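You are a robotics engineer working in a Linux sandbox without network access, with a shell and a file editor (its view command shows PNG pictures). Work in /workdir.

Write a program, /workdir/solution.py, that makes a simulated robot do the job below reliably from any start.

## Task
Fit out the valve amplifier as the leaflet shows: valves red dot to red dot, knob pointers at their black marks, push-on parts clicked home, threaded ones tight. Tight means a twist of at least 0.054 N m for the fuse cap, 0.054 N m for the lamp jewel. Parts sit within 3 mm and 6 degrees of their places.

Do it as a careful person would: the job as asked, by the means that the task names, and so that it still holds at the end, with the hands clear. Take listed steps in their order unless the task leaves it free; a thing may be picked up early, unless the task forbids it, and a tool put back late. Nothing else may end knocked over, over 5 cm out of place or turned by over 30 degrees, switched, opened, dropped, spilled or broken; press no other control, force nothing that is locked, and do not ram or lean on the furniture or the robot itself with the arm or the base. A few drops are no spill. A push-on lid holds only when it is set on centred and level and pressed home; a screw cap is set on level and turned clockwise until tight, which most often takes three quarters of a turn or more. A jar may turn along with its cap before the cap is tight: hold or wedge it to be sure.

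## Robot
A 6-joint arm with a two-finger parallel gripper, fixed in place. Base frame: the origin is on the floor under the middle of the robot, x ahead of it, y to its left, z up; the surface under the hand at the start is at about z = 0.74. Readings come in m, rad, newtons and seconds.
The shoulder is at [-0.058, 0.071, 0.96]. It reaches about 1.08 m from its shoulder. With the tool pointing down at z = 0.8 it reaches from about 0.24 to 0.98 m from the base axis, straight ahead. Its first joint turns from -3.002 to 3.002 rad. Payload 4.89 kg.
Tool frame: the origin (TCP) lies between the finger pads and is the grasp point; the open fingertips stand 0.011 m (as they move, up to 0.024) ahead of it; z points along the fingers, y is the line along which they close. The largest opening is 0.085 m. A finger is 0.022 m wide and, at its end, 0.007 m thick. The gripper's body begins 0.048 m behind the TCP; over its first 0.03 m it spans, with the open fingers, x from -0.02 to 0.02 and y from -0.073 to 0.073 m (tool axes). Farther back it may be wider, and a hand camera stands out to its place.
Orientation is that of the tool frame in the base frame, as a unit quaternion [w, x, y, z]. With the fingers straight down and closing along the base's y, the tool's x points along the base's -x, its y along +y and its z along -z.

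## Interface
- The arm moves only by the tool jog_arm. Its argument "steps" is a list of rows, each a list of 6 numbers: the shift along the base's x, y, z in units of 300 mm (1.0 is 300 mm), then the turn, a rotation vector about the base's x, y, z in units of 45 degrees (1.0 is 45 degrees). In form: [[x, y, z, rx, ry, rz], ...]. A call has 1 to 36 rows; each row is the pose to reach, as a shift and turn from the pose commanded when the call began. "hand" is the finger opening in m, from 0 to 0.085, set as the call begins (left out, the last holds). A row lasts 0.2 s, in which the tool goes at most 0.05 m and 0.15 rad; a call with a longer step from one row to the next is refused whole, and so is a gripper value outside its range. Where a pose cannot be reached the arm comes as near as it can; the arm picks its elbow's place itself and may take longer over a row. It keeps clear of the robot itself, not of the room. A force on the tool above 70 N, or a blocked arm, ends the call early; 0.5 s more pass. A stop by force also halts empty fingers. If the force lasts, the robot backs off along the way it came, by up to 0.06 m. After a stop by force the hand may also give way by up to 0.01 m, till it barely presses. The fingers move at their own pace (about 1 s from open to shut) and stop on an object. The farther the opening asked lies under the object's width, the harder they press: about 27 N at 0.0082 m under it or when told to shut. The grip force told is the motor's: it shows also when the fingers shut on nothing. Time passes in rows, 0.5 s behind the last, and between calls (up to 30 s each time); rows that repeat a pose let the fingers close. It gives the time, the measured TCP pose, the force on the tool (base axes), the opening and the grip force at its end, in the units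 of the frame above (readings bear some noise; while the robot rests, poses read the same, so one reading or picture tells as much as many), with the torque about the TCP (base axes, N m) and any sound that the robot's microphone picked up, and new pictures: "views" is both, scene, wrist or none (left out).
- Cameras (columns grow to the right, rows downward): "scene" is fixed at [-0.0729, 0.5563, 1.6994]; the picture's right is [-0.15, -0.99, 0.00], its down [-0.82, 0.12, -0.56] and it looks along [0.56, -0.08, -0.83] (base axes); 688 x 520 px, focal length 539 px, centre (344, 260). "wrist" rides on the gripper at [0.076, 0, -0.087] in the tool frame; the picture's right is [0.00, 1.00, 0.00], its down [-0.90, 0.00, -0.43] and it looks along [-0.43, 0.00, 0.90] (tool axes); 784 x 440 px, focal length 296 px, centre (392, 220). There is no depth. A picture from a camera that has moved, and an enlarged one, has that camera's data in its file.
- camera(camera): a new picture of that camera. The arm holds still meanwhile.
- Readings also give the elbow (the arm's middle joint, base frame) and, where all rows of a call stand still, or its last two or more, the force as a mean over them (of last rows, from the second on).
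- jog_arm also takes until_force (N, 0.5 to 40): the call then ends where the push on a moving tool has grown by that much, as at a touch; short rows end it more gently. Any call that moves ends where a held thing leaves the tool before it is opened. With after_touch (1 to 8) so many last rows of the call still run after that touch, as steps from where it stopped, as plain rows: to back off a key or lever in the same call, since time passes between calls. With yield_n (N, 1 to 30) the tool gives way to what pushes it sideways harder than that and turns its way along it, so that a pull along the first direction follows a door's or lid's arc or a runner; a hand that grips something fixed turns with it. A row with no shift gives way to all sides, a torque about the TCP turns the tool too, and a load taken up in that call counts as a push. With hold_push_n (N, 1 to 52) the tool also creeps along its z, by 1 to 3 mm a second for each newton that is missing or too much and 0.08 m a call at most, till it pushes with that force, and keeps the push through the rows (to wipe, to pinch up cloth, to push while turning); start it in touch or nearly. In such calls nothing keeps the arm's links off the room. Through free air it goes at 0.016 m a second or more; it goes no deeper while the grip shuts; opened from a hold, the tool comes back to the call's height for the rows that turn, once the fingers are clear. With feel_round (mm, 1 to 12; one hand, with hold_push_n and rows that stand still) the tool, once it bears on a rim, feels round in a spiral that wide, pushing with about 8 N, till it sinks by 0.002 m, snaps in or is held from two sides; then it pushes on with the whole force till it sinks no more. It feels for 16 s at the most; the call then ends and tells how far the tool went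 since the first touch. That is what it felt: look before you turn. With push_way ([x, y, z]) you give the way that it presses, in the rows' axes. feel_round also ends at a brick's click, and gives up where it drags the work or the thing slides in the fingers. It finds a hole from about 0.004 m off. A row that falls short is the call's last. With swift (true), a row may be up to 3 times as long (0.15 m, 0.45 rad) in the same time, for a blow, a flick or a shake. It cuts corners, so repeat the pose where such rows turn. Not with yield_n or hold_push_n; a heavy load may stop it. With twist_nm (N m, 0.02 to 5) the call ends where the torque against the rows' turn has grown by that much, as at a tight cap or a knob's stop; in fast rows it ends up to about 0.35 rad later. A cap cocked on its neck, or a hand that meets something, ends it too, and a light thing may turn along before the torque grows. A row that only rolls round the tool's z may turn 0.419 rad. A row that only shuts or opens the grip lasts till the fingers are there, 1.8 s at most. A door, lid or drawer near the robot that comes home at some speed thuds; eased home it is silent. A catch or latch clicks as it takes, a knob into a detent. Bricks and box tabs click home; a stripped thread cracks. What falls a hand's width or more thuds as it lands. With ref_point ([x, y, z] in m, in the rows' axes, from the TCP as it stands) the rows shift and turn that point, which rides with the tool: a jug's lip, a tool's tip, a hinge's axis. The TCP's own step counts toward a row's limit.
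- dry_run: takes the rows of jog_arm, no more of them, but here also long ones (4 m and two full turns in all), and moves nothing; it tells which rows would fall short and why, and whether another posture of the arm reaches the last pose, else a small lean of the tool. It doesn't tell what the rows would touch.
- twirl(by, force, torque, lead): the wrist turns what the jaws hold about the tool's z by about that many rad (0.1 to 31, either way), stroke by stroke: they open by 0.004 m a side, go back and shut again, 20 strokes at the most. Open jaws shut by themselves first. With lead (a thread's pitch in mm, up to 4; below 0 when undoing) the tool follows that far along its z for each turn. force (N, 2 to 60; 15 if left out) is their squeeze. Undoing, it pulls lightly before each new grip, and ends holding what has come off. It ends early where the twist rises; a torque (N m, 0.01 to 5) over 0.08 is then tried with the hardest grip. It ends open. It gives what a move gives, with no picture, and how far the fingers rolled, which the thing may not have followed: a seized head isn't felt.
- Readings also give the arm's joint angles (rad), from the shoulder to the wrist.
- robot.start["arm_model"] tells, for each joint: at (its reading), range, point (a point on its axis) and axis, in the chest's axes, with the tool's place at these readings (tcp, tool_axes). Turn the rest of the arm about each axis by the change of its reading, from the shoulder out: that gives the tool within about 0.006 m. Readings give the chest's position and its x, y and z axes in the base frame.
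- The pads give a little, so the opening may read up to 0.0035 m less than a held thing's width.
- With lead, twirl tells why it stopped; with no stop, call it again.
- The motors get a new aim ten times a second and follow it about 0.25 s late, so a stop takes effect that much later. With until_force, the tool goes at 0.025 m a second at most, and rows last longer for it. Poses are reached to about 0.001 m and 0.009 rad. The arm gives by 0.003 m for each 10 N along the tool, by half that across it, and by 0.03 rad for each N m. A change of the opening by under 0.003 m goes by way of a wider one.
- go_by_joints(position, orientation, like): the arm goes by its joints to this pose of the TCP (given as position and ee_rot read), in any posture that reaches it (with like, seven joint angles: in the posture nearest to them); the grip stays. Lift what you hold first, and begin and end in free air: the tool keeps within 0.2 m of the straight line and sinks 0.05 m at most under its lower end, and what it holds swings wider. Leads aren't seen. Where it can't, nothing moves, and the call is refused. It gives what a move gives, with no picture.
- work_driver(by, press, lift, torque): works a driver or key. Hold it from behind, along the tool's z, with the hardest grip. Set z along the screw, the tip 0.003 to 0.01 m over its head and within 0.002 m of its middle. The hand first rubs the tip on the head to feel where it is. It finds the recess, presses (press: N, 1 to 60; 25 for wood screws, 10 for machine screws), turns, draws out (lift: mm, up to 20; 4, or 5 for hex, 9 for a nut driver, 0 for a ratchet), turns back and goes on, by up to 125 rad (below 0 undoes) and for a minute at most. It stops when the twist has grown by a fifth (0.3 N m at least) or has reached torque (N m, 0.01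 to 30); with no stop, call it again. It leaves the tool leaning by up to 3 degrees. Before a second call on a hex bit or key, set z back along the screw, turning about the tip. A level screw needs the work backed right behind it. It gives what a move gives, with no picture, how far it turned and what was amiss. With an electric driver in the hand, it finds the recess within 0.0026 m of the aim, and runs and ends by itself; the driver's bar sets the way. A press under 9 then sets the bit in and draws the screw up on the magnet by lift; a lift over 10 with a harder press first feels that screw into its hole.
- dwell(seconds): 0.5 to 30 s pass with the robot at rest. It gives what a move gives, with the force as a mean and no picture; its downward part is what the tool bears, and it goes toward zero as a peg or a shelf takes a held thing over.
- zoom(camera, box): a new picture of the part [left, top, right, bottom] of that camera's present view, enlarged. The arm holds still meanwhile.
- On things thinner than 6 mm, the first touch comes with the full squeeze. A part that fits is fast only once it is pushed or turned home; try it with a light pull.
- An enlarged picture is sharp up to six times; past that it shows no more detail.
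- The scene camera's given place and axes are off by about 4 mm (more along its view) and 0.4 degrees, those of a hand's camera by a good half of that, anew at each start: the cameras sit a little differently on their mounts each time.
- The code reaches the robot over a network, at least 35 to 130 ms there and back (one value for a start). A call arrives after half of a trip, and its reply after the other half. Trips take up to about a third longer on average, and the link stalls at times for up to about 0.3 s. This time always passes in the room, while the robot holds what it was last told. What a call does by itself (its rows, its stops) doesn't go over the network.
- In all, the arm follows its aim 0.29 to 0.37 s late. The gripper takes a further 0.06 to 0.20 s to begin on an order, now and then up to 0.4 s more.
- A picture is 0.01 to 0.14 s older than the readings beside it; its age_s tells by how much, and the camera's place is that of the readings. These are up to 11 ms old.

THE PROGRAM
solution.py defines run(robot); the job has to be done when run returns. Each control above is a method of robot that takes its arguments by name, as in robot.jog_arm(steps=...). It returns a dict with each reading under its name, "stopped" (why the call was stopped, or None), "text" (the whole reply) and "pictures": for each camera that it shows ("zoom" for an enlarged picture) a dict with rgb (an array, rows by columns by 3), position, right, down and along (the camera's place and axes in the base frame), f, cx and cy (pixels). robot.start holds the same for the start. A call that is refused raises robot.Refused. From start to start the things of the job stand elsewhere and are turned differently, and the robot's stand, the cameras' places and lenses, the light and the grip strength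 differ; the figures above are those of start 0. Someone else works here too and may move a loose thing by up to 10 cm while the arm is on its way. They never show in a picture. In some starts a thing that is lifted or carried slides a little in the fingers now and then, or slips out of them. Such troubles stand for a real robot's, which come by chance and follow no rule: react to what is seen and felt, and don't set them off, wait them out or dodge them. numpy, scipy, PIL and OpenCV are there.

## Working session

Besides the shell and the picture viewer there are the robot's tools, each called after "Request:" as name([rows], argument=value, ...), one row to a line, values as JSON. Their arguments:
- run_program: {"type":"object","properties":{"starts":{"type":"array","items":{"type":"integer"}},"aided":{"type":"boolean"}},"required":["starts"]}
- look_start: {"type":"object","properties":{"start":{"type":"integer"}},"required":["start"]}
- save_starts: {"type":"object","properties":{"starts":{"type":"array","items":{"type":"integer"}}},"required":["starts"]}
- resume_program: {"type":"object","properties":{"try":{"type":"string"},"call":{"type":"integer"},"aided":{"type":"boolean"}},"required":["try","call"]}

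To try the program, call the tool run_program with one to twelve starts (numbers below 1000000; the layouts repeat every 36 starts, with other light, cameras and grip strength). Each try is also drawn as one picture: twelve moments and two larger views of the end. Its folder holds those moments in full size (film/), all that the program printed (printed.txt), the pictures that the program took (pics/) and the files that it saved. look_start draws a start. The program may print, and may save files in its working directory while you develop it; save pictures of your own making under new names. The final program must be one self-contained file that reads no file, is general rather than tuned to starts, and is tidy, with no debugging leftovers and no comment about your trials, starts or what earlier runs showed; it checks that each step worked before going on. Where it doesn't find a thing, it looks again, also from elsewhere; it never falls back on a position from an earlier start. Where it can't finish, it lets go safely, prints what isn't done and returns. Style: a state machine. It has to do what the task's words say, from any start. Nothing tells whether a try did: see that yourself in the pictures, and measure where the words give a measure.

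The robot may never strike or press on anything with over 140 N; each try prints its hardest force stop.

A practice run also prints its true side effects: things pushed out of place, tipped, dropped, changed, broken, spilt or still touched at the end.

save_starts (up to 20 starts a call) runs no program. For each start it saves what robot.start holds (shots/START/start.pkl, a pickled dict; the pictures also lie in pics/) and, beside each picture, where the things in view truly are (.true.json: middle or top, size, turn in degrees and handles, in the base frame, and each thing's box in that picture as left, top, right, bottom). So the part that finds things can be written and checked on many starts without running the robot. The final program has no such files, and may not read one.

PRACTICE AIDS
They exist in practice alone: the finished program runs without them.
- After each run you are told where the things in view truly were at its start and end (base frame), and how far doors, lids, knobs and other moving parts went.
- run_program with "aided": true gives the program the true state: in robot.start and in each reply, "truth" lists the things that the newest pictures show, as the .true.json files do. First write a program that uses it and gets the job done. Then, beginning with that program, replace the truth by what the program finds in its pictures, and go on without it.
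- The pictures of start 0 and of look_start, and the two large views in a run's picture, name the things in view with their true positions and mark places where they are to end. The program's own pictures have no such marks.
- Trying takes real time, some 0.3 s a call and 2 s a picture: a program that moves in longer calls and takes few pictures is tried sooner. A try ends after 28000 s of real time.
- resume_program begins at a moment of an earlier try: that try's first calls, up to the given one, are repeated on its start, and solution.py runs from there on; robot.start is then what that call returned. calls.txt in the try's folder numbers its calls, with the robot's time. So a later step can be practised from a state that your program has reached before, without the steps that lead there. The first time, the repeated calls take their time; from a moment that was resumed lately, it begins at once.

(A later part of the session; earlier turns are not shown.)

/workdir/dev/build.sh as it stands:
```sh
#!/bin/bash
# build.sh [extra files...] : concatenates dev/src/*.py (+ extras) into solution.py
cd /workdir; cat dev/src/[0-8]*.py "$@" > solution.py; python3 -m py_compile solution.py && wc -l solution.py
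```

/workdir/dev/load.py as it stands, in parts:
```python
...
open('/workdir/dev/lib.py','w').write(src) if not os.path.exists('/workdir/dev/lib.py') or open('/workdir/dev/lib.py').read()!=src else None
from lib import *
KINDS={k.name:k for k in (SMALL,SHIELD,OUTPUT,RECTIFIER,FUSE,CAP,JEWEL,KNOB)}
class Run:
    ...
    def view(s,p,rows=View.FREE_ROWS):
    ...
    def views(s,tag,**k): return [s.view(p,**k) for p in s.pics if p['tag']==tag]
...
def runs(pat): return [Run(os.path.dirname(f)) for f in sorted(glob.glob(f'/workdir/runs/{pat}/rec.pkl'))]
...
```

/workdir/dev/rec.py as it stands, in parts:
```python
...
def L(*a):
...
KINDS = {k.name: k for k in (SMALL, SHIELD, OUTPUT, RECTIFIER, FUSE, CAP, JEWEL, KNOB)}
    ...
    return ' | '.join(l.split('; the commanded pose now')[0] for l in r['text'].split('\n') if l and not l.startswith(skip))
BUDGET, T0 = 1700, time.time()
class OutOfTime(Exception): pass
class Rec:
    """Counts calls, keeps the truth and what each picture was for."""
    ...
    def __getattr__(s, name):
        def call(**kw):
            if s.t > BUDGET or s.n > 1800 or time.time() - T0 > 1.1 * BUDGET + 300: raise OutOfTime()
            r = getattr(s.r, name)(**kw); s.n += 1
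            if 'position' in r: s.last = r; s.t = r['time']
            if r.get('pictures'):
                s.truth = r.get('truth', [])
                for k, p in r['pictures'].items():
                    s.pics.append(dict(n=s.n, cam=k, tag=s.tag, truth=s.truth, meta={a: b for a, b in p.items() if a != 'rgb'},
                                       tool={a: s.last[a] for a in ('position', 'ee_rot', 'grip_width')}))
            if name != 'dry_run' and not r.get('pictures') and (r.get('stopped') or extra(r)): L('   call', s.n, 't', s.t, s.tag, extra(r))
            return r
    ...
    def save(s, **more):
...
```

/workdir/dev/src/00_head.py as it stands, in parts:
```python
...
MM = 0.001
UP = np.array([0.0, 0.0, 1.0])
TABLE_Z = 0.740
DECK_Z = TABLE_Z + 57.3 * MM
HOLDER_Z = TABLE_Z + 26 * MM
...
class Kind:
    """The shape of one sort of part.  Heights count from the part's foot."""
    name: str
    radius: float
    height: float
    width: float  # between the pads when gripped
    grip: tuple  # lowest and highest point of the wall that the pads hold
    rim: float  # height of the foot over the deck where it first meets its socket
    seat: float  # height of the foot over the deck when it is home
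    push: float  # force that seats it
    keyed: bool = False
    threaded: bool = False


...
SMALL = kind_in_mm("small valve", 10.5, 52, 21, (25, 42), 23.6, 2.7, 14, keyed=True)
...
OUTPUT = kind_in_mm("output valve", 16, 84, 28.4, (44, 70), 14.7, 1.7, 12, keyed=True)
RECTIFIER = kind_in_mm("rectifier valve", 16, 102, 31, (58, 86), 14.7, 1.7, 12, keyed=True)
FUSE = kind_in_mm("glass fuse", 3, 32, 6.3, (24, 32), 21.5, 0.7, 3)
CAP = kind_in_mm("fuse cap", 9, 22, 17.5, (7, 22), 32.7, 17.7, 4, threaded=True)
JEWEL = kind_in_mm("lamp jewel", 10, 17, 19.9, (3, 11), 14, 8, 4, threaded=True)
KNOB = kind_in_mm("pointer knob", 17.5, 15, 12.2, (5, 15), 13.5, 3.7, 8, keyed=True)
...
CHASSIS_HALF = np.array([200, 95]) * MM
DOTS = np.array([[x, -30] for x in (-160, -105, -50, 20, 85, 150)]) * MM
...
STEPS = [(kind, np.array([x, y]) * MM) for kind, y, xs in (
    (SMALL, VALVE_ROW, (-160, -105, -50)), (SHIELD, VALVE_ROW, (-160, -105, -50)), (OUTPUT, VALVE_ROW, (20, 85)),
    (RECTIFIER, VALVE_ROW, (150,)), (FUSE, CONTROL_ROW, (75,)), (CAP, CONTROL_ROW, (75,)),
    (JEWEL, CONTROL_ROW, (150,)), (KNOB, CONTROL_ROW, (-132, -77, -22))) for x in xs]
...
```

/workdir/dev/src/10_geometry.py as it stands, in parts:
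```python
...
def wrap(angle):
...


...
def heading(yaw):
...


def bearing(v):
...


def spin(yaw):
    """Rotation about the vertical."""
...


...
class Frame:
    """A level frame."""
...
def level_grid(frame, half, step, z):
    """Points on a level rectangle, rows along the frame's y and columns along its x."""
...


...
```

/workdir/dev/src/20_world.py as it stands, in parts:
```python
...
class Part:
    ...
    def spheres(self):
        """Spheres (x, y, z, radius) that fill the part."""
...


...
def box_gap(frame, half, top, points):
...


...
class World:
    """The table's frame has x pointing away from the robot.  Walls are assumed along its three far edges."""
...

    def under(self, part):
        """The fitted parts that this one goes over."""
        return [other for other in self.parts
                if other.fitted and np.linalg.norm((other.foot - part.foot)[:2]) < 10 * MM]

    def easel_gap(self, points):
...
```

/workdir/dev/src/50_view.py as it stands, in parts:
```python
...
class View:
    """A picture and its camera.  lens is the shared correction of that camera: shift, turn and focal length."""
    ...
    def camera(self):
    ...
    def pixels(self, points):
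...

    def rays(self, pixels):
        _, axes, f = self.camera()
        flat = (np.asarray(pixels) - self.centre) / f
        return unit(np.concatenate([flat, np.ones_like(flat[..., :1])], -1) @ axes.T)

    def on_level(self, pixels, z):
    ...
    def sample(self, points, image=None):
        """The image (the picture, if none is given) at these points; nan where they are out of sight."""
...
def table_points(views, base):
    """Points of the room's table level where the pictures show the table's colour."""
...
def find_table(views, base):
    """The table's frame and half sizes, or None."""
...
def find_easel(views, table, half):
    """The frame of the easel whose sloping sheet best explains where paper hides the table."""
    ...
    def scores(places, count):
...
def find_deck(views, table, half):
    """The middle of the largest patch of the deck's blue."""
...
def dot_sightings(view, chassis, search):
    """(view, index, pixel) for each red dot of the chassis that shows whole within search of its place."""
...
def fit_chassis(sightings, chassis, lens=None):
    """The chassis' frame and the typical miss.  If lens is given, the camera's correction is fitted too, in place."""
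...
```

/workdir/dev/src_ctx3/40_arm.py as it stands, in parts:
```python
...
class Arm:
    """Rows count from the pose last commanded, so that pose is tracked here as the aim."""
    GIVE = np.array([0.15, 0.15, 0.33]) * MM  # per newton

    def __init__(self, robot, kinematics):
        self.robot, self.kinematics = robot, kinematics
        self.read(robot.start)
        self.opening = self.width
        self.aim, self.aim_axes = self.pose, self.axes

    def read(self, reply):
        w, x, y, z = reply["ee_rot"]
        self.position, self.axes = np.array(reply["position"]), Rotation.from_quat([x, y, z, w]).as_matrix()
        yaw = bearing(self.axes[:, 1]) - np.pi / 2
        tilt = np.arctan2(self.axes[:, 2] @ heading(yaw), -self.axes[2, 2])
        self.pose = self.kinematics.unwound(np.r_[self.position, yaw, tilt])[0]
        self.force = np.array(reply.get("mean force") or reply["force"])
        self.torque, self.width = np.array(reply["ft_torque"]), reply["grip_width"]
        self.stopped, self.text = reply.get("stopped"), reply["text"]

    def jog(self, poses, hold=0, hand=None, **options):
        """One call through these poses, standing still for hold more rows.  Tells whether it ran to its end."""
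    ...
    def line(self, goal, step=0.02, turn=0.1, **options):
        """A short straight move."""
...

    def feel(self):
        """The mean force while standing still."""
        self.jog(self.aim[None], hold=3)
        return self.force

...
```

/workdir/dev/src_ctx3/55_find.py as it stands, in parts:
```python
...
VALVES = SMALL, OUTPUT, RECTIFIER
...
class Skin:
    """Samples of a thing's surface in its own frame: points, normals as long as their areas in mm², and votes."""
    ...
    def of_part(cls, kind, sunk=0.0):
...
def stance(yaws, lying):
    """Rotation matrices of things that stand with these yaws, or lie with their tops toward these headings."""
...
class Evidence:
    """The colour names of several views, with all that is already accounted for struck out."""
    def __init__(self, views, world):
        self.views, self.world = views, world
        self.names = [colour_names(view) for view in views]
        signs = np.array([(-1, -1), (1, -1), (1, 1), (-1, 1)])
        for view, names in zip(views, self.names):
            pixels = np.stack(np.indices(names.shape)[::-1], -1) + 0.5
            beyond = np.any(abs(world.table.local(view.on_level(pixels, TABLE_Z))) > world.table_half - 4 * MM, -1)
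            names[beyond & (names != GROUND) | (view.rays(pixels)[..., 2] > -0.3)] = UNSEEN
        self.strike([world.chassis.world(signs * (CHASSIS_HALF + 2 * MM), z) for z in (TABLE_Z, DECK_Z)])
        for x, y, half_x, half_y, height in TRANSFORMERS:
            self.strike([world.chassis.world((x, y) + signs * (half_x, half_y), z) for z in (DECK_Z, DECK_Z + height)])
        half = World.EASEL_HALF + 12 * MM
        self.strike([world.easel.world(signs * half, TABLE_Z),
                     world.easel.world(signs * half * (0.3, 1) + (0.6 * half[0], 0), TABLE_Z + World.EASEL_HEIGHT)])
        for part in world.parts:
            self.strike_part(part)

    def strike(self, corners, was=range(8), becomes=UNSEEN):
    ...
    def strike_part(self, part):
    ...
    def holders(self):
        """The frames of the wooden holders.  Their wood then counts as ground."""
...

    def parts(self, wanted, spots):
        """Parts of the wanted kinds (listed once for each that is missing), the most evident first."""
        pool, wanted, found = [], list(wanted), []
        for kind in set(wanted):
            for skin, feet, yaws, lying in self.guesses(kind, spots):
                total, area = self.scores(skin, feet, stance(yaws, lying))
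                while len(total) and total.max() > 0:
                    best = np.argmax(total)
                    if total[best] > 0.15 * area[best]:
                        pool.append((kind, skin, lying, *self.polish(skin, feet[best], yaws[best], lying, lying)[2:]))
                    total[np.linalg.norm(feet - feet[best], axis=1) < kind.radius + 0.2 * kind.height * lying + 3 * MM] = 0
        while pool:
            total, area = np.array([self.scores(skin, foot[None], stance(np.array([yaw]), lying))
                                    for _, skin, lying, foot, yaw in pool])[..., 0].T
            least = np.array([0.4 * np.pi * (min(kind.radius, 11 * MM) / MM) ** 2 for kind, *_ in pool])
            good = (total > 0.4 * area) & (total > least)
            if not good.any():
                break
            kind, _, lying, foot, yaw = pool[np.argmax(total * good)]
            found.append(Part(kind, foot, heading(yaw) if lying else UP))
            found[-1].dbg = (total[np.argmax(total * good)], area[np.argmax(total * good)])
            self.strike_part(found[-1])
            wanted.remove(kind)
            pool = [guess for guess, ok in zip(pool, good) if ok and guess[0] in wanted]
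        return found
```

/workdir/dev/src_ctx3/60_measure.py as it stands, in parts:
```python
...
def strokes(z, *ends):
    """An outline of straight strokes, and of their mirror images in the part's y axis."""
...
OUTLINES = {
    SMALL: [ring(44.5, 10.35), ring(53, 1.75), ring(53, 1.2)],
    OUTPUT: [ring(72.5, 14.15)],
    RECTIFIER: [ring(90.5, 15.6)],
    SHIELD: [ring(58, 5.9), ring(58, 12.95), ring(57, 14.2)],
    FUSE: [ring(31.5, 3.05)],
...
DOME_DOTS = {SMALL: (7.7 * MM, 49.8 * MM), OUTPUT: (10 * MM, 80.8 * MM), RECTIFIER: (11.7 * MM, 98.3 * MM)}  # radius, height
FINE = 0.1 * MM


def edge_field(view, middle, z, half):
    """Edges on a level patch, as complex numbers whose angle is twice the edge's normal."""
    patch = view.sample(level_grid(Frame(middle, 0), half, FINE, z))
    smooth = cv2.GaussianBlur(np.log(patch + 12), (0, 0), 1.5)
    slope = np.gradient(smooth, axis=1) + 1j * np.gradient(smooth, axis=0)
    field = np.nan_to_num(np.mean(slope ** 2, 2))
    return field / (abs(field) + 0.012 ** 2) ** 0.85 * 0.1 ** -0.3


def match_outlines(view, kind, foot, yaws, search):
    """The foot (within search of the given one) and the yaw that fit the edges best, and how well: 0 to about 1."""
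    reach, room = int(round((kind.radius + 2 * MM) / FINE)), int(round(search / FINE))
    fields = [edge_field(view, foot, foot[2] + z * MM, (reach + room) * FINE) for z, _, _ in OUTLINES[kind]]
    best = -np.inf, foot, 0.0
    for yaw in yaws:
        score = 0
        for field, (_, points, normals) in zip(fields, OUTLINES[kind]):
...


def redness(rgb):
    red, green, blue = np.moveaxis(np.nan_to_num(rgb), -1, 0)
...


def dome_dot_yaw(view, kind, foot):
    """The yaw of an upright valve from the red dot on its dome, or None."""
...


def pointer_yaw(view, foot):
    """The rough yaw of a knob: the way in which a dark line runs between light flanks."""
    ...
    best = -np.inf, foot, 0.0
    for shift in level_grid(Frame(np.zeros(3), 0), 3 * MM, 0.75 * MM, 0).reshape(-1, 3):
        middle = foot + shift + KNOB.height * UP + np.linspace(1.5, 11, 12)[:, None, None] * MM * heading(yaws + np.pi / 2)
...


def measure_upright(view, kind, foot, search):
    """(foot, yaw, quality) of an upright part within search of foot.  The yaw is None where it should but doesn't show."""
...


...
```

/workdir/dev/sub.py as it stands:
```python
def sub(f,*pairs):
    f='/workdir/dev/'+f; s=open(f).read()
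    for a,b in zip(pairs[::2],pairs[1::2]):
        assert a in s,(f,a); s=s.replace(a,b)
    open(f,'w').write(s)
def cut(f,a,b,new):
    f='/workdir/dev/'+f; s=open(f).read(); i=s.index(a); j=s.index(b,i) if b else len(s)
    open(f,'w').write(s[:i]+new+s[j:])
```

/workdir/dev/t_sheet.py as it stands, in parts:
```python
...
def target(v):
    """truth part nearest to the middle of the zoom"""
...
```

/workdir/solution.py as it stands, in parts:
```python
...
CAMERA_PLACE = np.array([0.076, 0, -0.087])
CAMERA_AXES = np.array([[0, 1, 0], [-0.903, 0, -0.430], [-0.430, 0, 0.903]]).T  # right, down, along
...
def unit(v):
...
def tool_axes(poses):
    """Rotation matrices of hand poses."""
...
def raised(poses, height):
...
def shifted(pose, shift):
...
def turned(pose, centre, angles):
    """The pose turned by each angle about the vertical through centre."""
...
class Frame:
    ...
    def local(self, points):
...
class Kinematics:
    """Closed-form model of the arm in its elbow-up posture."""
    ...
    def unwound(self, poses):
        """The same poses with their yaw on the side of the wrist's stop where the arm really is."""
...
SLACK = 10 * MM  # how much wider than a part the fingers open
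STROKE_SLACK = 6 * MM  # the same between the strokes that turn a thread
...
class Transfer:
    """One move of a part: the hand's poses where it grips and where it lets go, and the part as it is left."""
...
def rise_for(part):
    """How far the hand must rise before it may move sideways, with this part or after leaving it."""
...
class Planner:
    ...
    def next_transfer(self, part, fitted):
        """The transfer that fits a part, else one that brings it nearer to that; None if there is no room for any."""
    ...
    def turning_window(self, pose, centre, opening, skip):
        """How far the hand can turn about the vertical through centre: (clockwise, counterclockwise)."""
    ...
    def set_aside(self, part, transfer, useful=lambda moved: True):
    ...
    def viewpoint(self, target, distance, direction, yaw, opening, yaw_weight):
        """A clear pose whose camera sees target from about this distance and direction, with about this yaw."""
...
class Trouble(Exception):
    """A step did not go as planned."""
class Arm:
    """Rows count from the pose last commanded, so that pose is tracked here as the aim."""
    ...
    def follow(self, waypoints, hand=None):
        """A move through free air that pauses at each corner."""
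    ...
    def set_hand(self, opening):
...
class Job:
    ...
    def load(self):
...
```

```bash
cd /workdir/dev; python3 - <<'EOF'
from sub import *
sub('src/40_arm.py','''        self.robot, self.kinematics = robot, kinematics
''','''        self.robot, self.kinematics, self.sounds = robot, kinematics, ""
''','''        self.stopped, self.text = reply.get("stopped"), reply["text"]
''','''        self.stopped, self.text = reply.get("stopped"), reply["text"]
        self.sounds += "".join(line for line in self.text.splitlines() if line.startswith("heard"))
''','''    GIVE = np.array([0.15, 0.15, 0.33]) * MM  # per newton
''','')
cut('src/40_arm.py','    def feel(self):',None,'''    def feel_round(self, push):
        """Feels in a small spiral for the way down and pushes on.  Tells whether the held part is then in a hole."""
        self.jog(self.aim[None], hold=2, hold_push_n=push, feel_round=3, push_way=[0, 0, -1])
        self.aim, self.aim_axes = self.pose, self.axes
        return "held from two sides" in self.text
''')
cut('src/60_measure.py','def redness','def dome_dot_yaw','')
cut('src/60_measure.py','def match_outlines','def dome_dot_yaw','''def match_outlines(view, outlines, origin, yaws, search):
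    """The origin (within search of the given one) and yaw at which outlines fit the edges best, and how well."""
    reach = int((max(abs(points).max() for _, points, _ in outlines) + 1) * MM / FINE)
    room = int(round(search / FINE))
    fields = [edge_field(view, origin, origin[2] + z * MM, (reach + room) * FINE) for z, _, _ in outlines]
    best = origin, 0.0, -np.inf
    for yaw in yaws:
        score = 0
        for edges, (_, points, normals) in zip(fields, outlines):
            kernel, at = np.zeros((2 * reach + 1,) * 2, complex), points * np.exp(1j * yaw) * MM / FINE
            np.add.at(kernel, (reach + np.int32(at.imag.round()), reach + np.int32(at.real.round())),
                      (normals * np.exp(1j * yaw)) ** 2)
            score += cv2.matchTemplate(np.float32(np.dstack([edges.real, edges.imag])),
                                       np.float32(np.dstack([kernel.real, kernel.imag])), cv2.TM_CCORR)
        score = cv2.GaussianBlur(score, (0, 0), 0.8) / sum(len(points) for _, points, _ in outlines)
        row, column = np.unravel_index(np.argmax(score), score.shape)
        if score[row, column] > best[2]:
            best = origin + np.array([column - room, row - room, 0]) * FINE, yaw, score[row, column]
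    return best


''')
cut('src/60_measure.py','def measure_upright',None,'''def measure_upright(view, part):
    """The upright part as this view shows it near its supposed place, or None."""
    kind, outlines, yaw = part.kind, OUTLINES[part.kind], 0.0
    if kind is KNOB:
        foot, yaw = pointer_yaw(view, match_outlines(view, outlines[:1], part.foot, [0], SEARCH)[0])
        foot, yaw, _ = match_outlines(view, outlines, foot, yaw + np.radians(np.arange(-9, 10, 1.5)), 2 * MM)
        foot, yaw, quality = match_outlines(view, outlines, foot, yaw + np.radians(np.arange(-1.2, 1.3, 0.4)), 0.5 * MM)
    else:
        foot, _, quality = match_outlines(view, outlines, part.foot, [0], SEARCH)
    if kind in VALVES:
        yaw = dome_dot_yaw(view, kind, foot)
    L('   quality', kind.name, quality, yaw)
    return replace(part, foot=foot, yaw=yaw) if quality > LEAST_QUALITY.get(kind, 0.35) and yaw is not None else None


def measure_lying(view, part):
    """The same for a valve that lies: its glass gives its place, and its foot is at the end where pins show."""
    radius, low, high = GLASS_TUBES[part.kind]
    end = (high - low) / 2 * 1j
    outlines = [strokes(0, (radius - end, radius + end)),
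                strokes(0.75 * radius, *((0.4 * radius + y, 0.85 * radius + y) for y in (-end, end)))]
    offset = (low + high) / 2 * MM
    yaws = bearing(part.axis) - np.pi / 2 + np.radians(np.arange(-12, 13, 1.5))
    middle, yaw, quality = match_outlines(view, outlines, part.foot + offset * part.axis, yaws, 12 * MM)

    def stripes(axis):
        place = Frame(middle + (3.5 * MM - offset + (part.kind is not SMALL) * 5 * MM) * axis, yaw)
        patch = view.sample(level_grid(place, (0.7 * part.kind.radius, 2 * MM), 0.25 * MM, middle[2]))
        return abs(np.diff(np.nan_to_num(patch[..., 1]).mean(0))).sum()

    axis = max(heading(yaw + np.array([0.5, -0.5]) * np.pi), key=stripes)
    L('   quality', part.kind.name, quality, stripes(axis), stripes(-axis))
    return replace(part, foot=middle - offset * axis, axis=axis) if quality > 0.35 else None
''')
sub('src/60_measure.py','''FINE = 0.1 * MM
''','''GLASS_TUBES = {SMALL: (10.5, 7, 44), OUTPUT: (14.2, 38, 72), RECTIFIER: (15.6, 38, 90)}  # radius, from, to in mm
LEAST_QUALITY = {CAP: 0.2}
FINE, SEARCH = 0.1 * MM, 7 * MM
''','level_grid(Frame(np.zeros(3), 0), 3 * MM, 0.75 * MM, 0)','level_grid(Frame(np.zeros(3), 0), 1.5 * MM, 0.75 * MM, 0)',
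'''    field = np.nan_to_num(np.mean(slope ** 2, 2))
    return field / (abs(field) + 0.012 ** 2) ** 0.85 * 0.1 ** -0.3''','''    edges = np.nan_to_num(np.mean(slope ** 2, 2))
    return 2 * edges / (abs(edges) + 0.012 ** 2) ** 0.85''')
sub('src/55_find.py','''            found[-1].dbg = (total[np.argmax(total * good)], area[np.argmax(total * good)])
''','''            L('   found', kind.name, foot, lying, total[np.argmax(total * good)], area[np.argmax(total * good)])
''')
EOF
sed -i 's/^from lib import \*/import lib; LINES=[]; lib.L=lambda *a: LINES.append(a)\nfrom lib import */' load.py
cat > t_meas.py <<'EOF'
from t_sheet import *
import time,collections
res=collections.defaultdict(list); rng=np.random.default_rng(0); want=sys.argv[3].split(',') if len(sys.argv)>3 else ['']
for r in runs(sys.argv[2]):
  for tag in sys.argv[1].split(','):
    for v in r.views(tag):
        p=target(v)
        if not p or not any(w in p.kind.name for w in want) or (tag=='lying')==p.upright: continue
        g=replace(p,foot=p.foot+np.r_[rng.uniform(-4,4,2),0]*MM); f=measure_upright if p.upright else measure_lying
        if not p.upright: g.axis=spin(rng.uniform(-.12,.12))@g.axis
        t0=time.time(); m=f(v,g); dt=time.time()-t0; q=LINES[-1][2]
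        if not p.upright: print(r.path[-3:],LINES[-1],m and ((m.middle-p.middle)*1000).round(1),m and np.degrees(wrap(bearing(m.axis)-bearing(p.axis))).round(1),dt)
        m0=f(v,replace(p,foot=p.foot+heading(rng.uniform(0,7))*(p.kind.radius+12*MM+0.03*(not p.upright)))); q0=LINES[-1][2]
        if m is None: print('MISS',r.path[-3:],v.rec['n'],p.kind.name,q); continue
        e=(m.foot-p.foot)[:2]/MM; dy=np.degrees(wrap(m.yaw-p.yaw))*p.kind.keyed
        res[p.kind.name+'_'*(not p.upright)].append((*e,dy,q,q0,dt,m0 is not None))
np.set_printoptions(precision=2,suppress=True,linewidth=200)
for k,x in res.items():
    x=np.array(x); print(f'{k:16s}',len(x),'xy rms',np.sqrt((x[:,:2]**2).mean()).round(2),'max',abs(x[:,:2]).max().round(1),'yaw',np.nanmean(x[:,2]).round(2),np.nanstd(x[:,2]).round(2),np.nanmax(abs(x[:,2])).round(1),'q',np.percentile(x[:,3],[0,10,50]),'q0',np.percentile(x[:,4],[50,90,100]),'t',x[:,5].mean().round(2),'false',x[:,6].sum())
EOF
python3 -c "import load"; (python3 t_meas.py close,lying '014*' > /tmp/m1.txt 2>&1 & python3 t_meas.py fitted '014*' valve,knob > /tmp/m2.txt 2>&1; wait); cat /tmp/m1.txt /tmp/m2.txt
```

```text
109 ('   quality', 'rectifier valve', np.float32(0.8217401), np.float32(1159.9021), np.float32(0.0)) [-0.7  0.5  0. ] 0.9 3.9415597915649414
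115 ('   quality', 'small valve', np.float32(0.9630062), np.float32(2103.5283), np.float32(179.69646)) [ 0.3 -0.   0. ] -0.6 2.755476713180542
121 ('   quality', 'rectifier valve', np.float32(0.8098978), np.float32(860.4442), np.float32(14.414677)) [-1.   0.6  0. ] 0.1 3.7440037727355957
121 ('   quality', 'rectifier valve', np.float32(0.795372), np.float32(769.8162), np.float32(14.379337)) [-1.   0.5  0. ] -0.1 4.164175271987915
121 ('   quality', 'rectifier valve', np.float32(0.7970118), np.float32(799.32404), np.float32(26.56483)) [-0.8  0.5  0. ] 1.0 4.019265413284302
123 ('   quality', 'rectifier valve', np.float32(0.834516), np.float32(979.68494), np.float32(15.449322)) [0.6 0.1 0. ] 1.2 4.246066331863403
125 ('   quality', 'rectifier valve', np.float32(0.81309974), np.float32(1801.5406), np.float32(16.814789)) [-0.3 -0.4  0. ] -0.7 3.2503573894500732
140 ('   quality', 'rectifier valve', np.float32(0.8997538), np.float32(1733.1866), np.float32(15.633049)) [ 0.8 -0.9  0. ] -0.4 3.852536678314209
140 ('   quality', 'rectifier valve', np.float32(0.9630109), np.float32(1854.1576), np.float32(0.0)) [ 0.7 -1.   0. ] 0.4 4.032316446304321
140 ('   quality', 'rectifier valve', np.float32(0.9641455), np.float32(1890.7412), np.float32(0.0)) [ 0.8 -0.8  0. ] 0.2 3.015775680541992
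142 ('   quality', 'rectifier valve', np.float32(0.8190792), np.float32(1844.8193), np.float32(0.0)) [ 0.4 -0.3  0. ] 1.1 3.045247793197632
small valve      35 xy rms 0.51 max 1.1 yaw 0.1 0.57 1.5 q [0.72 0.81 0.88] q0 [0.04 0.1  0.12] t 0.21 false 0.0
valve shield     33 xy rms 0.49 max 1.2 yaw 0.0 0.0 0.0 q [0.99 1.05 1.09] q0 [0.05 0.05 0.06] t 0.26 false 0.0
output valve     20 xy rms 0.53 max 1.4 yaw -0.29 0.43 1.1 q [0.64 0.67 0.83] q0 [0.06 0.2  0.22] t 0.12 false 0.0
rectifier valve  8 xy rms 0.35 max 0.6 yaw -0.07 0.48 0.7 q [0.7  0.72 0.87] q0 [0.07 0.1  0.14] t 0.13 false 0.0
glass fuse       10 xy rms 0.46 max 0.8 yaw 0.0 0.0 0.0 q [1.12 1.13 1.16] q0 [0.14 0.18 0.21] t 0.02 false 0.0
fuse cap         11 xy rms 0.46 max 1.0 yaw 0.0 0.0 0.0 q [0.55 0.55 0.6 ] q0 [0.06 0.08 0.13] t 0.04 false 0.0
lamp jewel       9 xy rms 0.44 max 0.9 yaw 0.0 0.0 0.0 q [0.75 0.75 0.79] q0 [0.07 0.08 0.08] t 0.1 false 0.0
pointer knob     34 xy rms 0.64 max 1.4 yaw 0.04 0.37 0.8 q [0.96 0.98 1.03] q0 [0.07 0.1  0.1 ] t 1.38 false 0.0
rectifier valve_ 10 xy rms 0.86 max 1.5 yaw 0.0 0.0 0.0 q [0.8  0.8  0.82] q0 [0.15 0.28 0.32] t 3.73 false 0.0
small valve_     1 xy rms 0.43 max 0.6 yaw 0.0 0.0 0.0 q [0.96 0.96 0.96] q0 [0.05 0.05 0.05] t 2.76 false 0.0
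small valve      33 xy rms 0.53 max 1.2 yaw 0.16 0.65 1.4 q [0.7  0.74 0.84] q0 [0.06 0.14 0.21] t 0.23 false 0.0
valve shield     31 xy rms 0.57 max 1.3 yaw 0.0 0.0 0.0 q [0.81 0.83 0.89] q0 [0.06 0.09 0.1 ] t 0.32 false 0.0
output valve     20 xy rms 0.5 max 1.2 yaw -0.19 0.56 1.2 q [0.58 0.64 0.77] q0 [0.09 0.12 0.14] t 0.14 false 0.0
rectifier valve  8 xy rms 0.56 max 1.0 yaw -0.07 0.4 0.7 q [0.71 0.75 0.98] q0 [0.13 0.16 0.17] t 0.14 false 0.0
pointer knob     27 xy rms 0.6 max 1.6 yaw 0.06 0.32 0.6 q [0.84 0.85 0.87] q0 [0.08 0.16 0.19] t 1.53 false 0.0
```

```bash
cd /workdir/dev; python3 - <<'EOF'
from sub import *
sub('src/60_measure.py','LEAST_QUALITY = {CAP: 0.2}\n','','quality > LEAST_QUALITY.get(kind, 0.35)','quality > LEAST_QUALITY','quality > 0.35','quality > LEAST_QUALITY',
'FINE, SEARCH = 0.1 * MM, 7 * MM','FINE, SEARCH, LEAST_QUALITY = 0.1 * MM, 7 * MM, 0.38')
sub('src/50_view.py','''    def rays(self, pixels):''','''    def shows(self, points):
        at = self.pixels(points)
        return np.all((at > 0) & (at < self.rgb.shape[1::-1]), -1)

    def rays(self, pixels):''')
sub('src/55_find.py','''        for part in world.parts:
            self.strike_part(part)
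''','','''    def parts(self, wanted, spots):
        """Parts of the wanted kinds (listed once for each that is missing), the most evident first."""
        pool, wanted, found = [], list(wanted), []
        for kind in set(wanted):
''','''    def gone(self, part):
        """Whether the views show bare ground where this part should be."""
        sunk = HOLDER_Z - part.foot[2] if part.upright and part.foot[2] > TABLE_Z + 2 * MM else 0
        axes = stance(bearing(part.axis[None]), not part.upright)
        total, area = self.scores(Skin.of_part(part.kind, sunk), part.foot[None], axes)
        L('   hover', total, area)
        return total[0] < -0.35 * area[0]

    def parts(self, wanted):
        """Loose parts of the wanted kinds (listed once for each that is missing), the most evident first."""
        pool, wanted, found = [], list(wanted), []
        spots = level_grid(self.world.table, self.world.table_half, 3 * MM, TABLE_Z).reshape(-1, 3)
        for part in self.world.parts:
            if part.fitted:
                self.strike_part(part)
        for kind in dict.fromkeys(wanted):
''')
EOF
cat > src/70_eyes.py <<'EOF'


# ---------------------------------------------------------------------------------------------------------------------
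# Looking round.

class Eyes:
    """Takes the hand camera to where things can be seen, and keeps the world up to date."""

    def __init__(self, robot, arm, planner):
        self.robot, self.arm, self.planner, self.world = robot, arm, planner, planner.world
        self.lens = np.zeros(7)
        self.wide = robot.start["pictures"]["wrist"]

    def go(self, goal, opening=None):
        """Takes the empty hand to goal along a clear route."""
        arm = self.arm
        for _ in range(3):
            route = self.planner.route(arm.aim, goal, max(arm.opening, opening or 0))
            if route and arm.follow(route, hand=opening):
                return
            if route and arm.stopped:
                break
            home = unit((self.world.kinematics.shoulder - arm.position) * (1, 1, 0))
            arm.line(shifted(arm.aim, 0.03 * UP + 0.02 * home), until_force=6)
        raise Trouble("the hand could not get to its place")

    def picture(self):
        return View(self.robot.camera(camera="wrist")["pictures"]["wrist"], self.lens, View.FREE_ROWS)

    def zoom(self, point, margin, rows=View.FREE_ROWS):
        """An enlarged picture of a point with a margin round it, as far as that is in sight."""
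        arm, wide = self.arm, self.wide
        q = (point - arm.position - arm.axes @ CAMERA_PLACE) @ arm.axes @ CAMERA_AXES
        scale = wide["f"] / max(q[2], 0.05)
        at, size = scale * q[:2] + (wide["cx"], wide["cy"]), np.array([wide["rgb"].shape[1], rows])
        low, high = np.clip(at - scale * margin, 0, size - 40), np.clip(at + scale * margin, 40, size)
        picture = self.robot.zoom(camera="wrist", box=[int(v) for v in (*low, *high)])["pictures"]["zoom"]
        return View(picture, self.lens, int(picture["cy"] + (rows - wide["cy"]) * picture["f"] / wide["f"]))

    def look(self, target, distance, margin, direction=UP, yaw=None):
        """An enlarged picture of target from about this distance and direction, with about this yaw of the hand."""
        yaw, weight = (self.arm.aim[3], 0.1) if yaw is None else (yaw, 1.0)
        pose = self.planner.viewpoint(target, distance, unit(direction), yaw, self.arm.opening, weight)
        if pose is None:
            raise Trouble("there is no clear place to look from")
        self.go(pose)
        return self.zoom(target, margin)

    def overview(self, attempt):
        """Finds the table, the leaflet's easel and the chassis from high above."""
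        arm, world, base = self.arm, self.world, self.world.kinematics.shoulder
        scene = View(self.robot.start["pictures"]["scene"], np.zeros(7))
        seen = table_points([scene, View(self.wide, self.lens, View.FREE_ROWS)], base)
        middle = (seen.mean(0) if len(seen) else arm.position) - base
        ahead = bearing(middle)
        place = base + heading(ahead) * np.clip(np.hypot(*middle[:2]) - 0.2 + 0.06 * attempt, 0.4, 0.65)
        place[2] = TABLE_Z + 0.52 - 0.04 * attempt
        arm.follow([np.r_[place, arm.aim[3:]]], hand=0.04)
        views = []
        for turn, tilt in ((0, 0), (0.5, 0.35), (-0.5, 0.35)):
            arm.follow(world.kinematics.unwound(np.r_[place, ahead + turn, tilt]))
            views.append(self.picture())
        table = find_table(views, base)
        if table is None:
            raise Trouble("the table was not found")
        world.table, world.table_half = table
        world.easel, deck = find_easel(views, *table), find_deck(views, *table)
        if deck is None:
            raise Trouble("the chassis was not found")
        self.find_chassis(deck)

    def find_chassis(self, near):
        """Looks for the chassis near this point, from above and then from the sides."""
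        for attempt in range(5):
            view = self.look(near, 0.42, 0.25, UP + 0.3 * (attempt > 0) * heading(attempt * np.pi / 2))
            chassis = find_chassis(view, near)
            if chassis:
                return self.world.move_chassis(chassis)
        raise Trouble("the chassis was not found")

    def calibrate(self):
        """Looks at the chassis' dots from many sides, and fits the chassis' place and the camera's errors to them."""
        world, views = self.world, []
        ahead = bearing(world.chassis.origin - world.kinematics.shoulder)
        for k, turn in enumerate(np.linspace(2.5, -2.5, 8)):
            target = world.chassis.world(((-0.105, 0.085)[k // 2 % 2], -0.03), DECK_Z)
            side = heading(world.chassis.yaw - np.pi / 2 + (-0.9, 0, 0.9)[k % 3])
            views.append(self.look(target, (0.2, 0.3)[k % 2], (0.075, 0.15)[k % 2], UP + 0.3 * side, ahead + turn))
        for search in (18 * MM, 3 * MM):
            sightings = [sighting for view in views for sighting in dot_sightings(view, world.chassis, search)]
            if len(sightings) < 12:
                raise Trouble("too few of the chassis' dots were seen")
            world.chassis, miss = fit_chassis(sightings, world.chassis, self.lens)
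        L('calibration', len(sightings), miss * 1000, self.lens * 1000)
        if miss > 0.4 * MM:
            raise Trouble("the camera could not be calibrated")

    def check_chassis(self, place):
        """Makes sure that the chassis still stands where it stood, near this place on it; else measures it anew."""
        def sightings_at(x, search):
            target = world.chassis.world((np.clip(x, -0.09, 0.08), -0.03), DECK_Z)
            view = self.look(target, 0.25, 0.11, UP + 0.25 * heading(world.chassis.yaw - np.pi / 2))
            return dot_sightings(view, world.chassis, search)

        world = self.world
        misses = [view.on_level(pixel, DECK_Z) - world.chassis.world(DOTS[index], DECK_Z)
                  for view, index, pixel in sightings_at(place[0], 6 * MM)]
        L('   chassis', np.array(misses).reshape(-1, 3)[:, :2] * 1000)
        if len(misses) > 1 and np.linalg.norm(np.median(misses, 0)) < 0.35 * MM:
            return
        if len(misses) < 2:
            self.find_chassis(world.chassis.origin)
        sightings = [sighting for x in (-1, 0, 1) for sighting in sightings_at(x, 10 * MM)]
        if len({index for _, index, _ in sightings}) < 4:
            raise Trouble("too few of the chassis' dots were seen")
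        world.move_chassis(fit_chassis(sightings, world.chassis)[0])
        L('   chassis moved', world.chassis.origin, world.chassis.yaw)

    def survey_views(self, slant):
        """Pictures that between them show each free spot of the table twice, and what may stand on it."""
        world, views = self.world, []
        spots = level_grid(world.table, world.table_half - 0.02, 0.03, TABLE_Z).reshape(-1, 3)
        spots = spots[(world.easel_gap(spots) > 0) & (box_gap(world.chassis, CHASSIS_HALF, DECK_Z, spots) > 0)]
        apart = np.linalg.norm(spots[:, None] - spots, axis=2)
        wanted, target = np.full(len(spots), 2), self.arm.position
        while np.sum(wanted ** 2) > 8 and len(views) < 24:
            best = np.argmax((apart < 0.13) @ wanted ** 2 / (1 + np.linalg.norm((spots - target)[:, :2], axis=1)))
            target = spots[best]
            views.append(self.look(target, 0.4, 0.19, UP + slant * heading(2.4 * len(views))))
            seen = views[-1].shows(spots) & views[-1].shows(spots + 0.08 * UP) | (apart[best] < 0.08)
            wanted = np.maximum(wanted - seen, 0)
        return views

    def survey(self, kinds):
        """Finds the holders and the loose parts of these kinds, and looks again from other sides if one is missing."""
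        world, views = self.world, []
        for slant in (0.12, 0.35):
            views += self.survey_views(slant)
            evidence = Evidence(views, world)
            world.holders = evidence.holders()
            loose = evidence.parts(kinds)
            world.parts = [part for part in world.parts if part.fitted] + loose
            L('survey', len(views), len(world.holders), len(loose), len(kinds))
            if len(loose) == len(kinds):
                return

    def measure(self, part):
        """The part as it shows from close above, tried from up to three places; None if it is not there."""
        for attempt in range(3):
            direction = UP + 0.15 * (attempt > 0) * heading(3.0 * attempt)
            if part.upright:
                view = self.look(part.foot + part.kind.height * UP, 0.2, 0.03, direction)
                found = measure_upright(view, part)
            else:
                found = measure_lying(self.look(part.middle, 0.2, 0.07, direction), part)
            if found:
                return found
        return None

    def still_there(self, part):
        """A last look between the fingers before they go down."""
        view = self.zoom(part.middle, 0.05, self.wide["rgb"].shape[0])
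        return not Evidence([view], self.world).gone(part)
EOF
cat > src/80_job.py <<'EOF'


# ---------------------------------------------------------------------------------------------------------------------
# The job.

class Job:
    """A state machine: each state is a method that does one step, checks it and returns the next state."""
    TROUBLES_PER_STEP, TROUBLES_IN_ALL, TRANSFERS_PER_STEP = 4, 10, 9
    YAW_TOLERANCE, PLACE_TOLERANCE = np.radians(3.2), 2 * MM
    TIGHT = 0.09  # N m

    def __init__(self, robot):
        self.robot, self.world = robot, World(Kinematics(robot.start))
        self.planner = Planner(self.world)
        self.arm = Arm(robot, self.world.kinematics)
        self.eyes = Eyes(robot, self.arm, self.planner)
        self.todo = list(STEPS)
        self.troubles = self.all_troubles = self.transfers = 0
        self.calibrated = self.surveyed = False
        self.part = self.transfer = None
        self.held = None  # the part between the fingers, in the tool frame

    def run(self):
        state = self.find_bench
        while state:
            try:
                L('STATE', state.__name__, self.part and self.part.kind.name, 't', self.robot.t, 'call', self.robot.n); self.robot.tag = state.__name__
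                state = state()
            except (Trouble, self.robot.Refused) as trouble:
                print(f"Trouble: {trouble}")
                L('TROUBLE', trouble)
                self.troubles, self.all_troubles, self.surveyed = self.troubles + 1, self.all_troubles + 1, False
                state = None if state == self.give_up else self.give_up if self.spent() else self.recover
        for kind, _ in self.todo:
            print(f"Not done: {kind.name}")

    def spent(self):
        return self.troubles > self.TROUBLES_PER_STEP or self.all_troubles > self.TROUBLES_IN_ALL

    def fitted(self):
        """The part of the present step as it should end."""
        kind, place = self.todo[0]
        return Part(kind, self.world.chassis.world(place, DECK_Z + kind.seat), UP, self.world.chassis.yaw, True)

    def in_hand(self):
        """The held part where it is now."""
        arm, held = self.arm, self.held
        return replace(held, foot=arm.position + arm.axes @ held.foot, axis=arm.axes @ held.axis)

    def update(self, part):
        """Puts this in the place of what was known of the present part."""
        self.world.parts = [other for other in self.world.parts if other is not self.part] + [part]
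        self.part = part

    def find_bench(self):
        self.eyes.overview(self.troubles)
        self.eyes.calibrate()
        self.calibrated = True
        return self.choose

    def choose(self):
        if not self.todo:
            return self.finish
        kind, place = self.todo[0]
        self.eyes.check_chassis(place)
        if not self.surveyed:
            self.eyes.survey([kind for kind, _ in self.todo])
            self.surveyed = True
        loose = sorted((part for part in self.world.parts if part.kind is kind and not part.fitted),
                       key=lambda part: (not part.upright, np.linalg.norm(part.foot - self.fitted().foot)))
        if not loose:
            raise Trouble(f"no {kind.name} was found")
        self.part = loose[self.troubles // 2 % len(loose)]
        return self.measure

    def measure(self):
        found = self.eyes.measure(self.part)
        if not found:
            raise Trouble(f"the {self.part.kind.name} is not where it was seen")
        self.update(found)
        return self.plan

    def plan(self):
        self.transfers += 1
        if self.transfers > self.TRANSFERS_PER_STEP:
            return self.give_up
        self.transfer = self.planner.next_transfer(self.part, self.fitted())
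        if not self.transfer:
            raise Trouble(f"there is no room to grip the {self.part.kind.name}")
        t = self.transfer; L('plan', t.result.fitted, t.result.upright, 'width', t.width, t.pick, t.place)
        return self.pick

    def pick(self):
        arm, part, pose, width = self.arm, self.part, self.transfer.pick, self.transfer.width
        self.eyes.go(raised(pose, rise_for(part)), width + SLACK)
        if not self.eyes.still_there(part):
            raise Trouble(f"the {part.kind.name} is no longer in its place")
        if not arm.line(raised(pose, 3 * MM), step=4 * MM, until_force=5):
            raise Trouble(f"the fingers met something on their way down to the {part.kind.name}")
        arm.line(shifted(arm.aim, pose[:3] - arm.position), step=1 * MM)
        if np.linalg.norm(pose[:3] - arm.position) > 0.9 * MM:
            arm.line(shifted(arm.aim, 0.8 * (pose[:3] - arm.position)), step=1 * MM)
        arm.set_hand(0)
        L('gripped', (arm.position - pose[:3]) * 1000, arm.width, arm.force)
        if abs(arm.width - width) > 2.5 * MM:
            raise Trouble(f"the {part.kind.name} is not between the fingers")
        self.held = replace(part, foot=(part.foot - arm.position) @ arm.axes, axis=part.axis @ arm.axes)
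        self.held.foot[1] = (part.foot - pose[:3]) @ tool_axes(pose)[:, 1]  # the fingers have centred it
        if not arm.line(raised(arm.aim, rise_for(part)), step=5 * MM, until_force=25):
            raise Trouble(f"the {part.kind.name} did not come up")
        return self.carry

    def carry(self):
        arm, transfer = self.arm, self.transfer
        goal = raised(transfer.place, rise_for(transfer.result))
        route = self.planner.route(arm.aim, goal, transfer.width, (self.part,), self.held.spheres())
        if not route or not arm.follow(route) or abs(arm.width - transfer.width) > 3.5 * MM:
            raise Trouble(f"the {self.part.kind.name} could not be carried")
        return self.enter if transfer.result.fitted else self.set_down

    def steer(self, target, tolerance):
        """Brings the held part's foot to target, unless it meets something first."""
        for attempt in range(3):
            error = target - self.in_hand().foot
            L('  steer', error * 1000)
            if np.hypot(*error[:2]) < tolerance * (1 + 0.3 * attempt) and abs(error[2]) < 1 * MM:
                return
            step = np.clip(np.linalg.norm(error) / 6, 0.3 * MM, 4 * MM)
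            if not self.arm.line(shifted(self.arm.aim, error * (1 if attempt < 2 else 0.7)), step=step, hold=2,
                                 until_force=4):
                return

    def depth(self):
        """How far the held part still is over where it should rest."""
        return self.in_hand().foot[2] - self.transfer.result.foot[2]

    def lower(self, force):
        """Lowers the held part slowly until it bears with this force.  Tells whether it does."""
        for _ in range(2):
            way = min(self.depth() + 12 * MM, 36 * MM)
            if way > 1 * MM and not self.arm.line(raised(self.arm.aim, -way), step=0.8 * MM, until_force=force):
                return True
        return False

    def let_go(self):
        self.update(self.transfer.result)
        self.arm.set_hand(self.transfer.width + SLACK)
        self.held = None
        self.arm.line(raised(self.arm.aim, rise_for(self.part)), step=10 * MM)

    def set_down(self):
        self.steer(self.transfer.result.foot + 8 * MM * UP, 1.5 * MM)
        if not self.lower(1.5) or self.depth() > 12 * MM:
            raise Trouble(f"the {self.part.kind.name} did not come to rest on the table")
        L('set down', self.depth() * 1000)
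        self.let_go()
        return self.measure if self.surveyed else self.choose

    def enter(self):
        """Lowers the part to its seat and presses it home, feeling for the way in wherever it bears on a rim."""
        arm, kind, seat = self.arm, self.part.kind, self.transfer.result.foot
        arm.sounds = ""
        for _ in range(3):
            self.steer(seat + (kind.rim - kind.seat + 3.5 * MM) * UP, (0.35 if kind is KNOB else 0.5) * MM)
            for _ in range(3):
                if not self.lower(2.5):
                    raise Trouble(f"the {kind.name} met nothing at its seat")
                L('  lowered', (self.in_hand().foot - seat) * 1000, arm.sounds)
                if "snap" in arm.sounds:
                    self.lower(kind.push)
                    return self.release
                inside = arm.feel_round(kind.push)
                L('  felt', inside, (self.in_hand().foot - seat) * 1000, arm.force, arm.sounds)
                if "snap" in arm.sounds:
                    return self.release
                if inside and not kind.clicks and self.depth() < 8 * MM:
                    return self.tighten if kind.threaded else self.release
                if not inside:
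                    break
            arm.line(raised(arm.aim, kind.rim - kind.seat + 10 * MM - self.depth()), step=3 * MM, until_force=25)
        raise Trouble(f"the {kind.name} does not go into its place")

    def tighten(self):
        """Turns the part clockwise stroke by stroke, within the room that the hand has, until it resists."""
        arm, fitted, opening = self.arm, self.transfer.result, self.transfer.width + STROKE_SLACK
        centre = self.in_hand().foot + arm.aim[:3] - arm.position
        arm.line(raised(arm.aim, -0.8 * MM))
        ahead, behind = self.planner.turning_window(arm.aim, centre, opening, (self.part, *self.world.under(fitted)))
        stroke, total = min(ahead + behind, 2.8), 0
        L('window', ahead, behind)

        def turn(angle, rate=0.14, **options):
            return arm.jog(turned(arm.aim, centre, np.linspace(0, angle, int(abs(angle) / rate) + 2)[1:]), **options)

        while total < 8.5 * np.pi and stroke > 0.2:
            yaw = arm.aim[3]
            resists = ahead > 0.1 and not turn(-ahead, twist_nm=0.08)
            done = wrap(yaw - arm.aim[3])
            L('  stroke', total + done, (arm.position - fitted.foot) * 1000, arm.force, arm.torque, resists)
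            arm.set_hand(opening)
            turn(stroke - ahead + done)
            arm.set_hand(0)
            total, ahead = total + done, stroke
            if resists:
                twists, step = [], min(0.09, stroke / 5)
                for _ in range(5):
                    turn(-step, 0.05, hold=2)
                    twists.append(arm.torque[2] - np.cross(fitted.foot - arm.position, arm.force)[2])
                L('  twists', np.array(twists))
                total, ahead = total + 5 * step, ahead - 5 * step
                if np.mean(sorted(twists)[2:]) > self.TIGHT:
                    if total < 1.5 * np.pi:
                        raise Trouble(f"the {fitted.kind.name} jams on its thread")
                    return self.release
        raise Trouble(f"the {fitted.kind.name} does not get tight")

    def release(self):
        self.let_go()
        return self.verify if self.part.kind.keyed else self.next_step

    def verify(self):
        """Looks whether the part sits and points as it should.  If not, it is pulled out and fitted again."""
        fitted, found = self.part, self.eyes.measure(self.part)
        if not found:
            fitted.fitted = False
            raise Trouble(f"the {fitted.kind.name} does not show in its place")
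        L('verify', fitted.kind.name, (found.foot - fitted.foot) * 1000, np.degrees(wrap(found.yaw - fitted.yaw)))
        if (abs(wrap(found.yaw - fitted.yaw)) < self.YAW_TOLERANCE
                and np.linalg.norm(found.foot - fitted.foot) < self.PLACE_TOLERANCE):
            return self.next_step
        self.update(replace(found, fitted=False))
        self.eyes.check_chassis(self.todo[0][1])
        return self.plan

    def next_step(self):
        self.todo.pop(0)
        self.troubles = self.transfers = 0
        return self.choose

    def still_holding(self):
        if self.held:
            self.arm.set_hand(0)
            if abs(self.arm.width - self.transfer.width) > 3.5 * MM:
                self.held = None
        return bool(self.held)

    def withdraw(self):
        """Opens the fingers a little and draws them up."""
        self.held = None
        if self.arm.opening == 0:
            self.arm.set_hand(self.transfer.width + SLACK)
        self.arm.line(raised(self.arm.aim, 0.05), step=5 * MM, until_force=8)

    def recover(self):
        """Frees the hand, so that the step can begin anew with a fresh look."""
        arm = self.arm
        if not self.calibrated:
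            return self.find_bench
        if self.still_holding() and arm.line(raised(arm.aim, 0.04), step=4 * MM, until_force=20):
            part = self.in_hand()
            part.axis = UP if part.upright else unit(part.axis * (1, 1, 0))
            transfer = self.planner.set_aside(self.part, Transfer(arm.aim, arm.aim, self.transfer.width, part))
            if not transfer:
                return self.give_up
            self.transfer = transfer
            return self.carry
        self.withdraw()
        return self.choose

    def give_up(self):
        """Rests a held part on whatever is under it, and takes the hand away."""
        if self.still_holding():
            for _ in range(12):
                if not self.arm.line(raised(self.arm.aim, -30 * MM), step=2 * MM, until_force=3):
                    break
        self.withdraw()
        return None

    def finish(self):
        self.eyes.look(self.world.chassis.origin, 0.35, 0.2)
        return None


def run(robot):
    Job(robot).run()
EOF
python3 - <<'EOF'
from sub import *
sub('src/00_head.py','''    keyed: bool = False
    threaded: bool = False
''','''    clicks: bool = True
    keyed: bool = False
    threaded: bool = False
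''','21.5, 0.7, 3)','21.5, 0.7, 4, clicks=False)','17.7, 4, threaded=True','17.7, 4, clicks=False, threaded=True','14, 8, 4, threaded=True','14, 8, 4, clicks=False, threaded=True')
sub('src/20_world.py','''    def under(self, part):''','''    def move_chassis(self, chassis):
        """Gives the chassis a new place.  What is fitted goes with it."""
        for part in self.parts:
            if part.fitted:
                part.foot, part.yaw = chassis.world(self.chassis.local(part.foot), part.foot[2]), chassis.yaw
        self.chassis = chassis

    def under(self, part):''')
EOF
cat > expC.py <<'EOF'
def part_of(t):
    k = KINDS[t['name']]; c = np.array(t['centre']); y = np.radians(t['yaw'])
    if t['tilt'] > 20: return Part(k, c - heading(y - np.pi / 2) * k.height / 2, heading(y - np.pi / 2))
    foot = np.r_[c[:2], t['foot_top_z'][0]]
    if k is KNOB: foot = foot - 0.0024 * heading(y + np.pi / 2)
    return Part(k, foot, yaw=y)
_survey = Eyes.survey
def survey(s, kinds):
    s.robot.tag = 'survey'; return _survey(s, kinds)
Eyes.survey = survey
_overview = Eyes.overview
def overview(s, a):
    s.robot.tag = 'overview'; _overview(s, a); s.robot.tag = 'calib'
Eyes.overview = overview
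def run(robot):
    rec = Rec(robot); job = Job(rec); world = job.world
    try: job.run()
    except Exception:
        L(traceback.format_exc()); print(traceback.format_exc()[-300:])
    rec.save(lens=job.eyes.lens, chassis=world.chassis and (world.chassis.origin, world.chassis.yaw), table=world.table and (world.table.origin, world.table.yaw, world.table_half), base=world.kinematics.shoulder)
EOF
cat rec.py | head -20 >/dev/null; cd ..; dev/build.sh dev/rec.py dev/expC.py; python3 -m pyflakes solution.py 2>/dev/null | head
```

```text
1732 solution.py
```

```bash
cd /workdir/dev; python3 - <<'EOF'
from sub import *
sub('src/00_head.py','''    clicks: bool = True
''','',', clicks=False','')
cut('src/80_job.py','''            for _ in range(3):
                if not self.lower(2.5):''','''            arm.line(raised(arm.aim, kind.rim''','''            for doubt in (1.5 * MM, 8 * MM, 8 * MM):
                if not self.lower(2.5):
                    raise Trouble(f"the {kind.name} met nothing at its seat")
                L('  lowered', (self.in_hand().foot - seat) * 1000, arm.sounds)
                if "snap" in arm.sounds or kind is FUSE and self.depth() < 8 * MM:
                    self.lower(kind.push)
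                    return self.release
                inside = arm.feel_round(kind.push)
                L('  felt', inside, (self.in_hand().foot - seat) * 1000, arm.force, arm.sounds)
                if "snap" in arm.sounds:
                    return self.release
                if inside and kind.threaded and self.depth() < doubt:
                    return self.tighten
                if not inside:
                    break
''')
sub('src/80_job.py','centre = self.in_hand().foot + arm.aim[:3] - arm.position','centre = fitted.foot + arm.aim[:3] - arm.position')
EOF
grep -n "BUDGET" rec.py; sed -i 's/BUDGET, T0 = 1700/BUDGET, T0 = 2100/; s/1.1 \* BUDGET + 300/1.1 * BUDGET + 500/' rec.py; cd ..; dev/build.sh dev/rec.py dev/expC.py
cat > dev/fake.py <<'EOF'
# smoke test: kinematic fake robot that stops with no pictures; only checks that the module imports and Job constructs
import pickle,sys; sys.path.insert(0,'/workdir'); import os; os.chdir('/tmp')
import solution
st=pickle.load(open('/workdir/shots/0/start.pkl','rb'))
class R: start=st; Refused=KeyError
j=solution.Job(solution.Rec(R())); print('ok')
EOF
python3 dev/fake.py
```

```text
12:BUDGET, T0 = 1700, time.time()
21:            if s.t > BUDGET or s.n > 1800 or time.time() - T0 > 1.1 * BUDGET + 300: raise OutOfTime()
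1731 solution.py
ok
```

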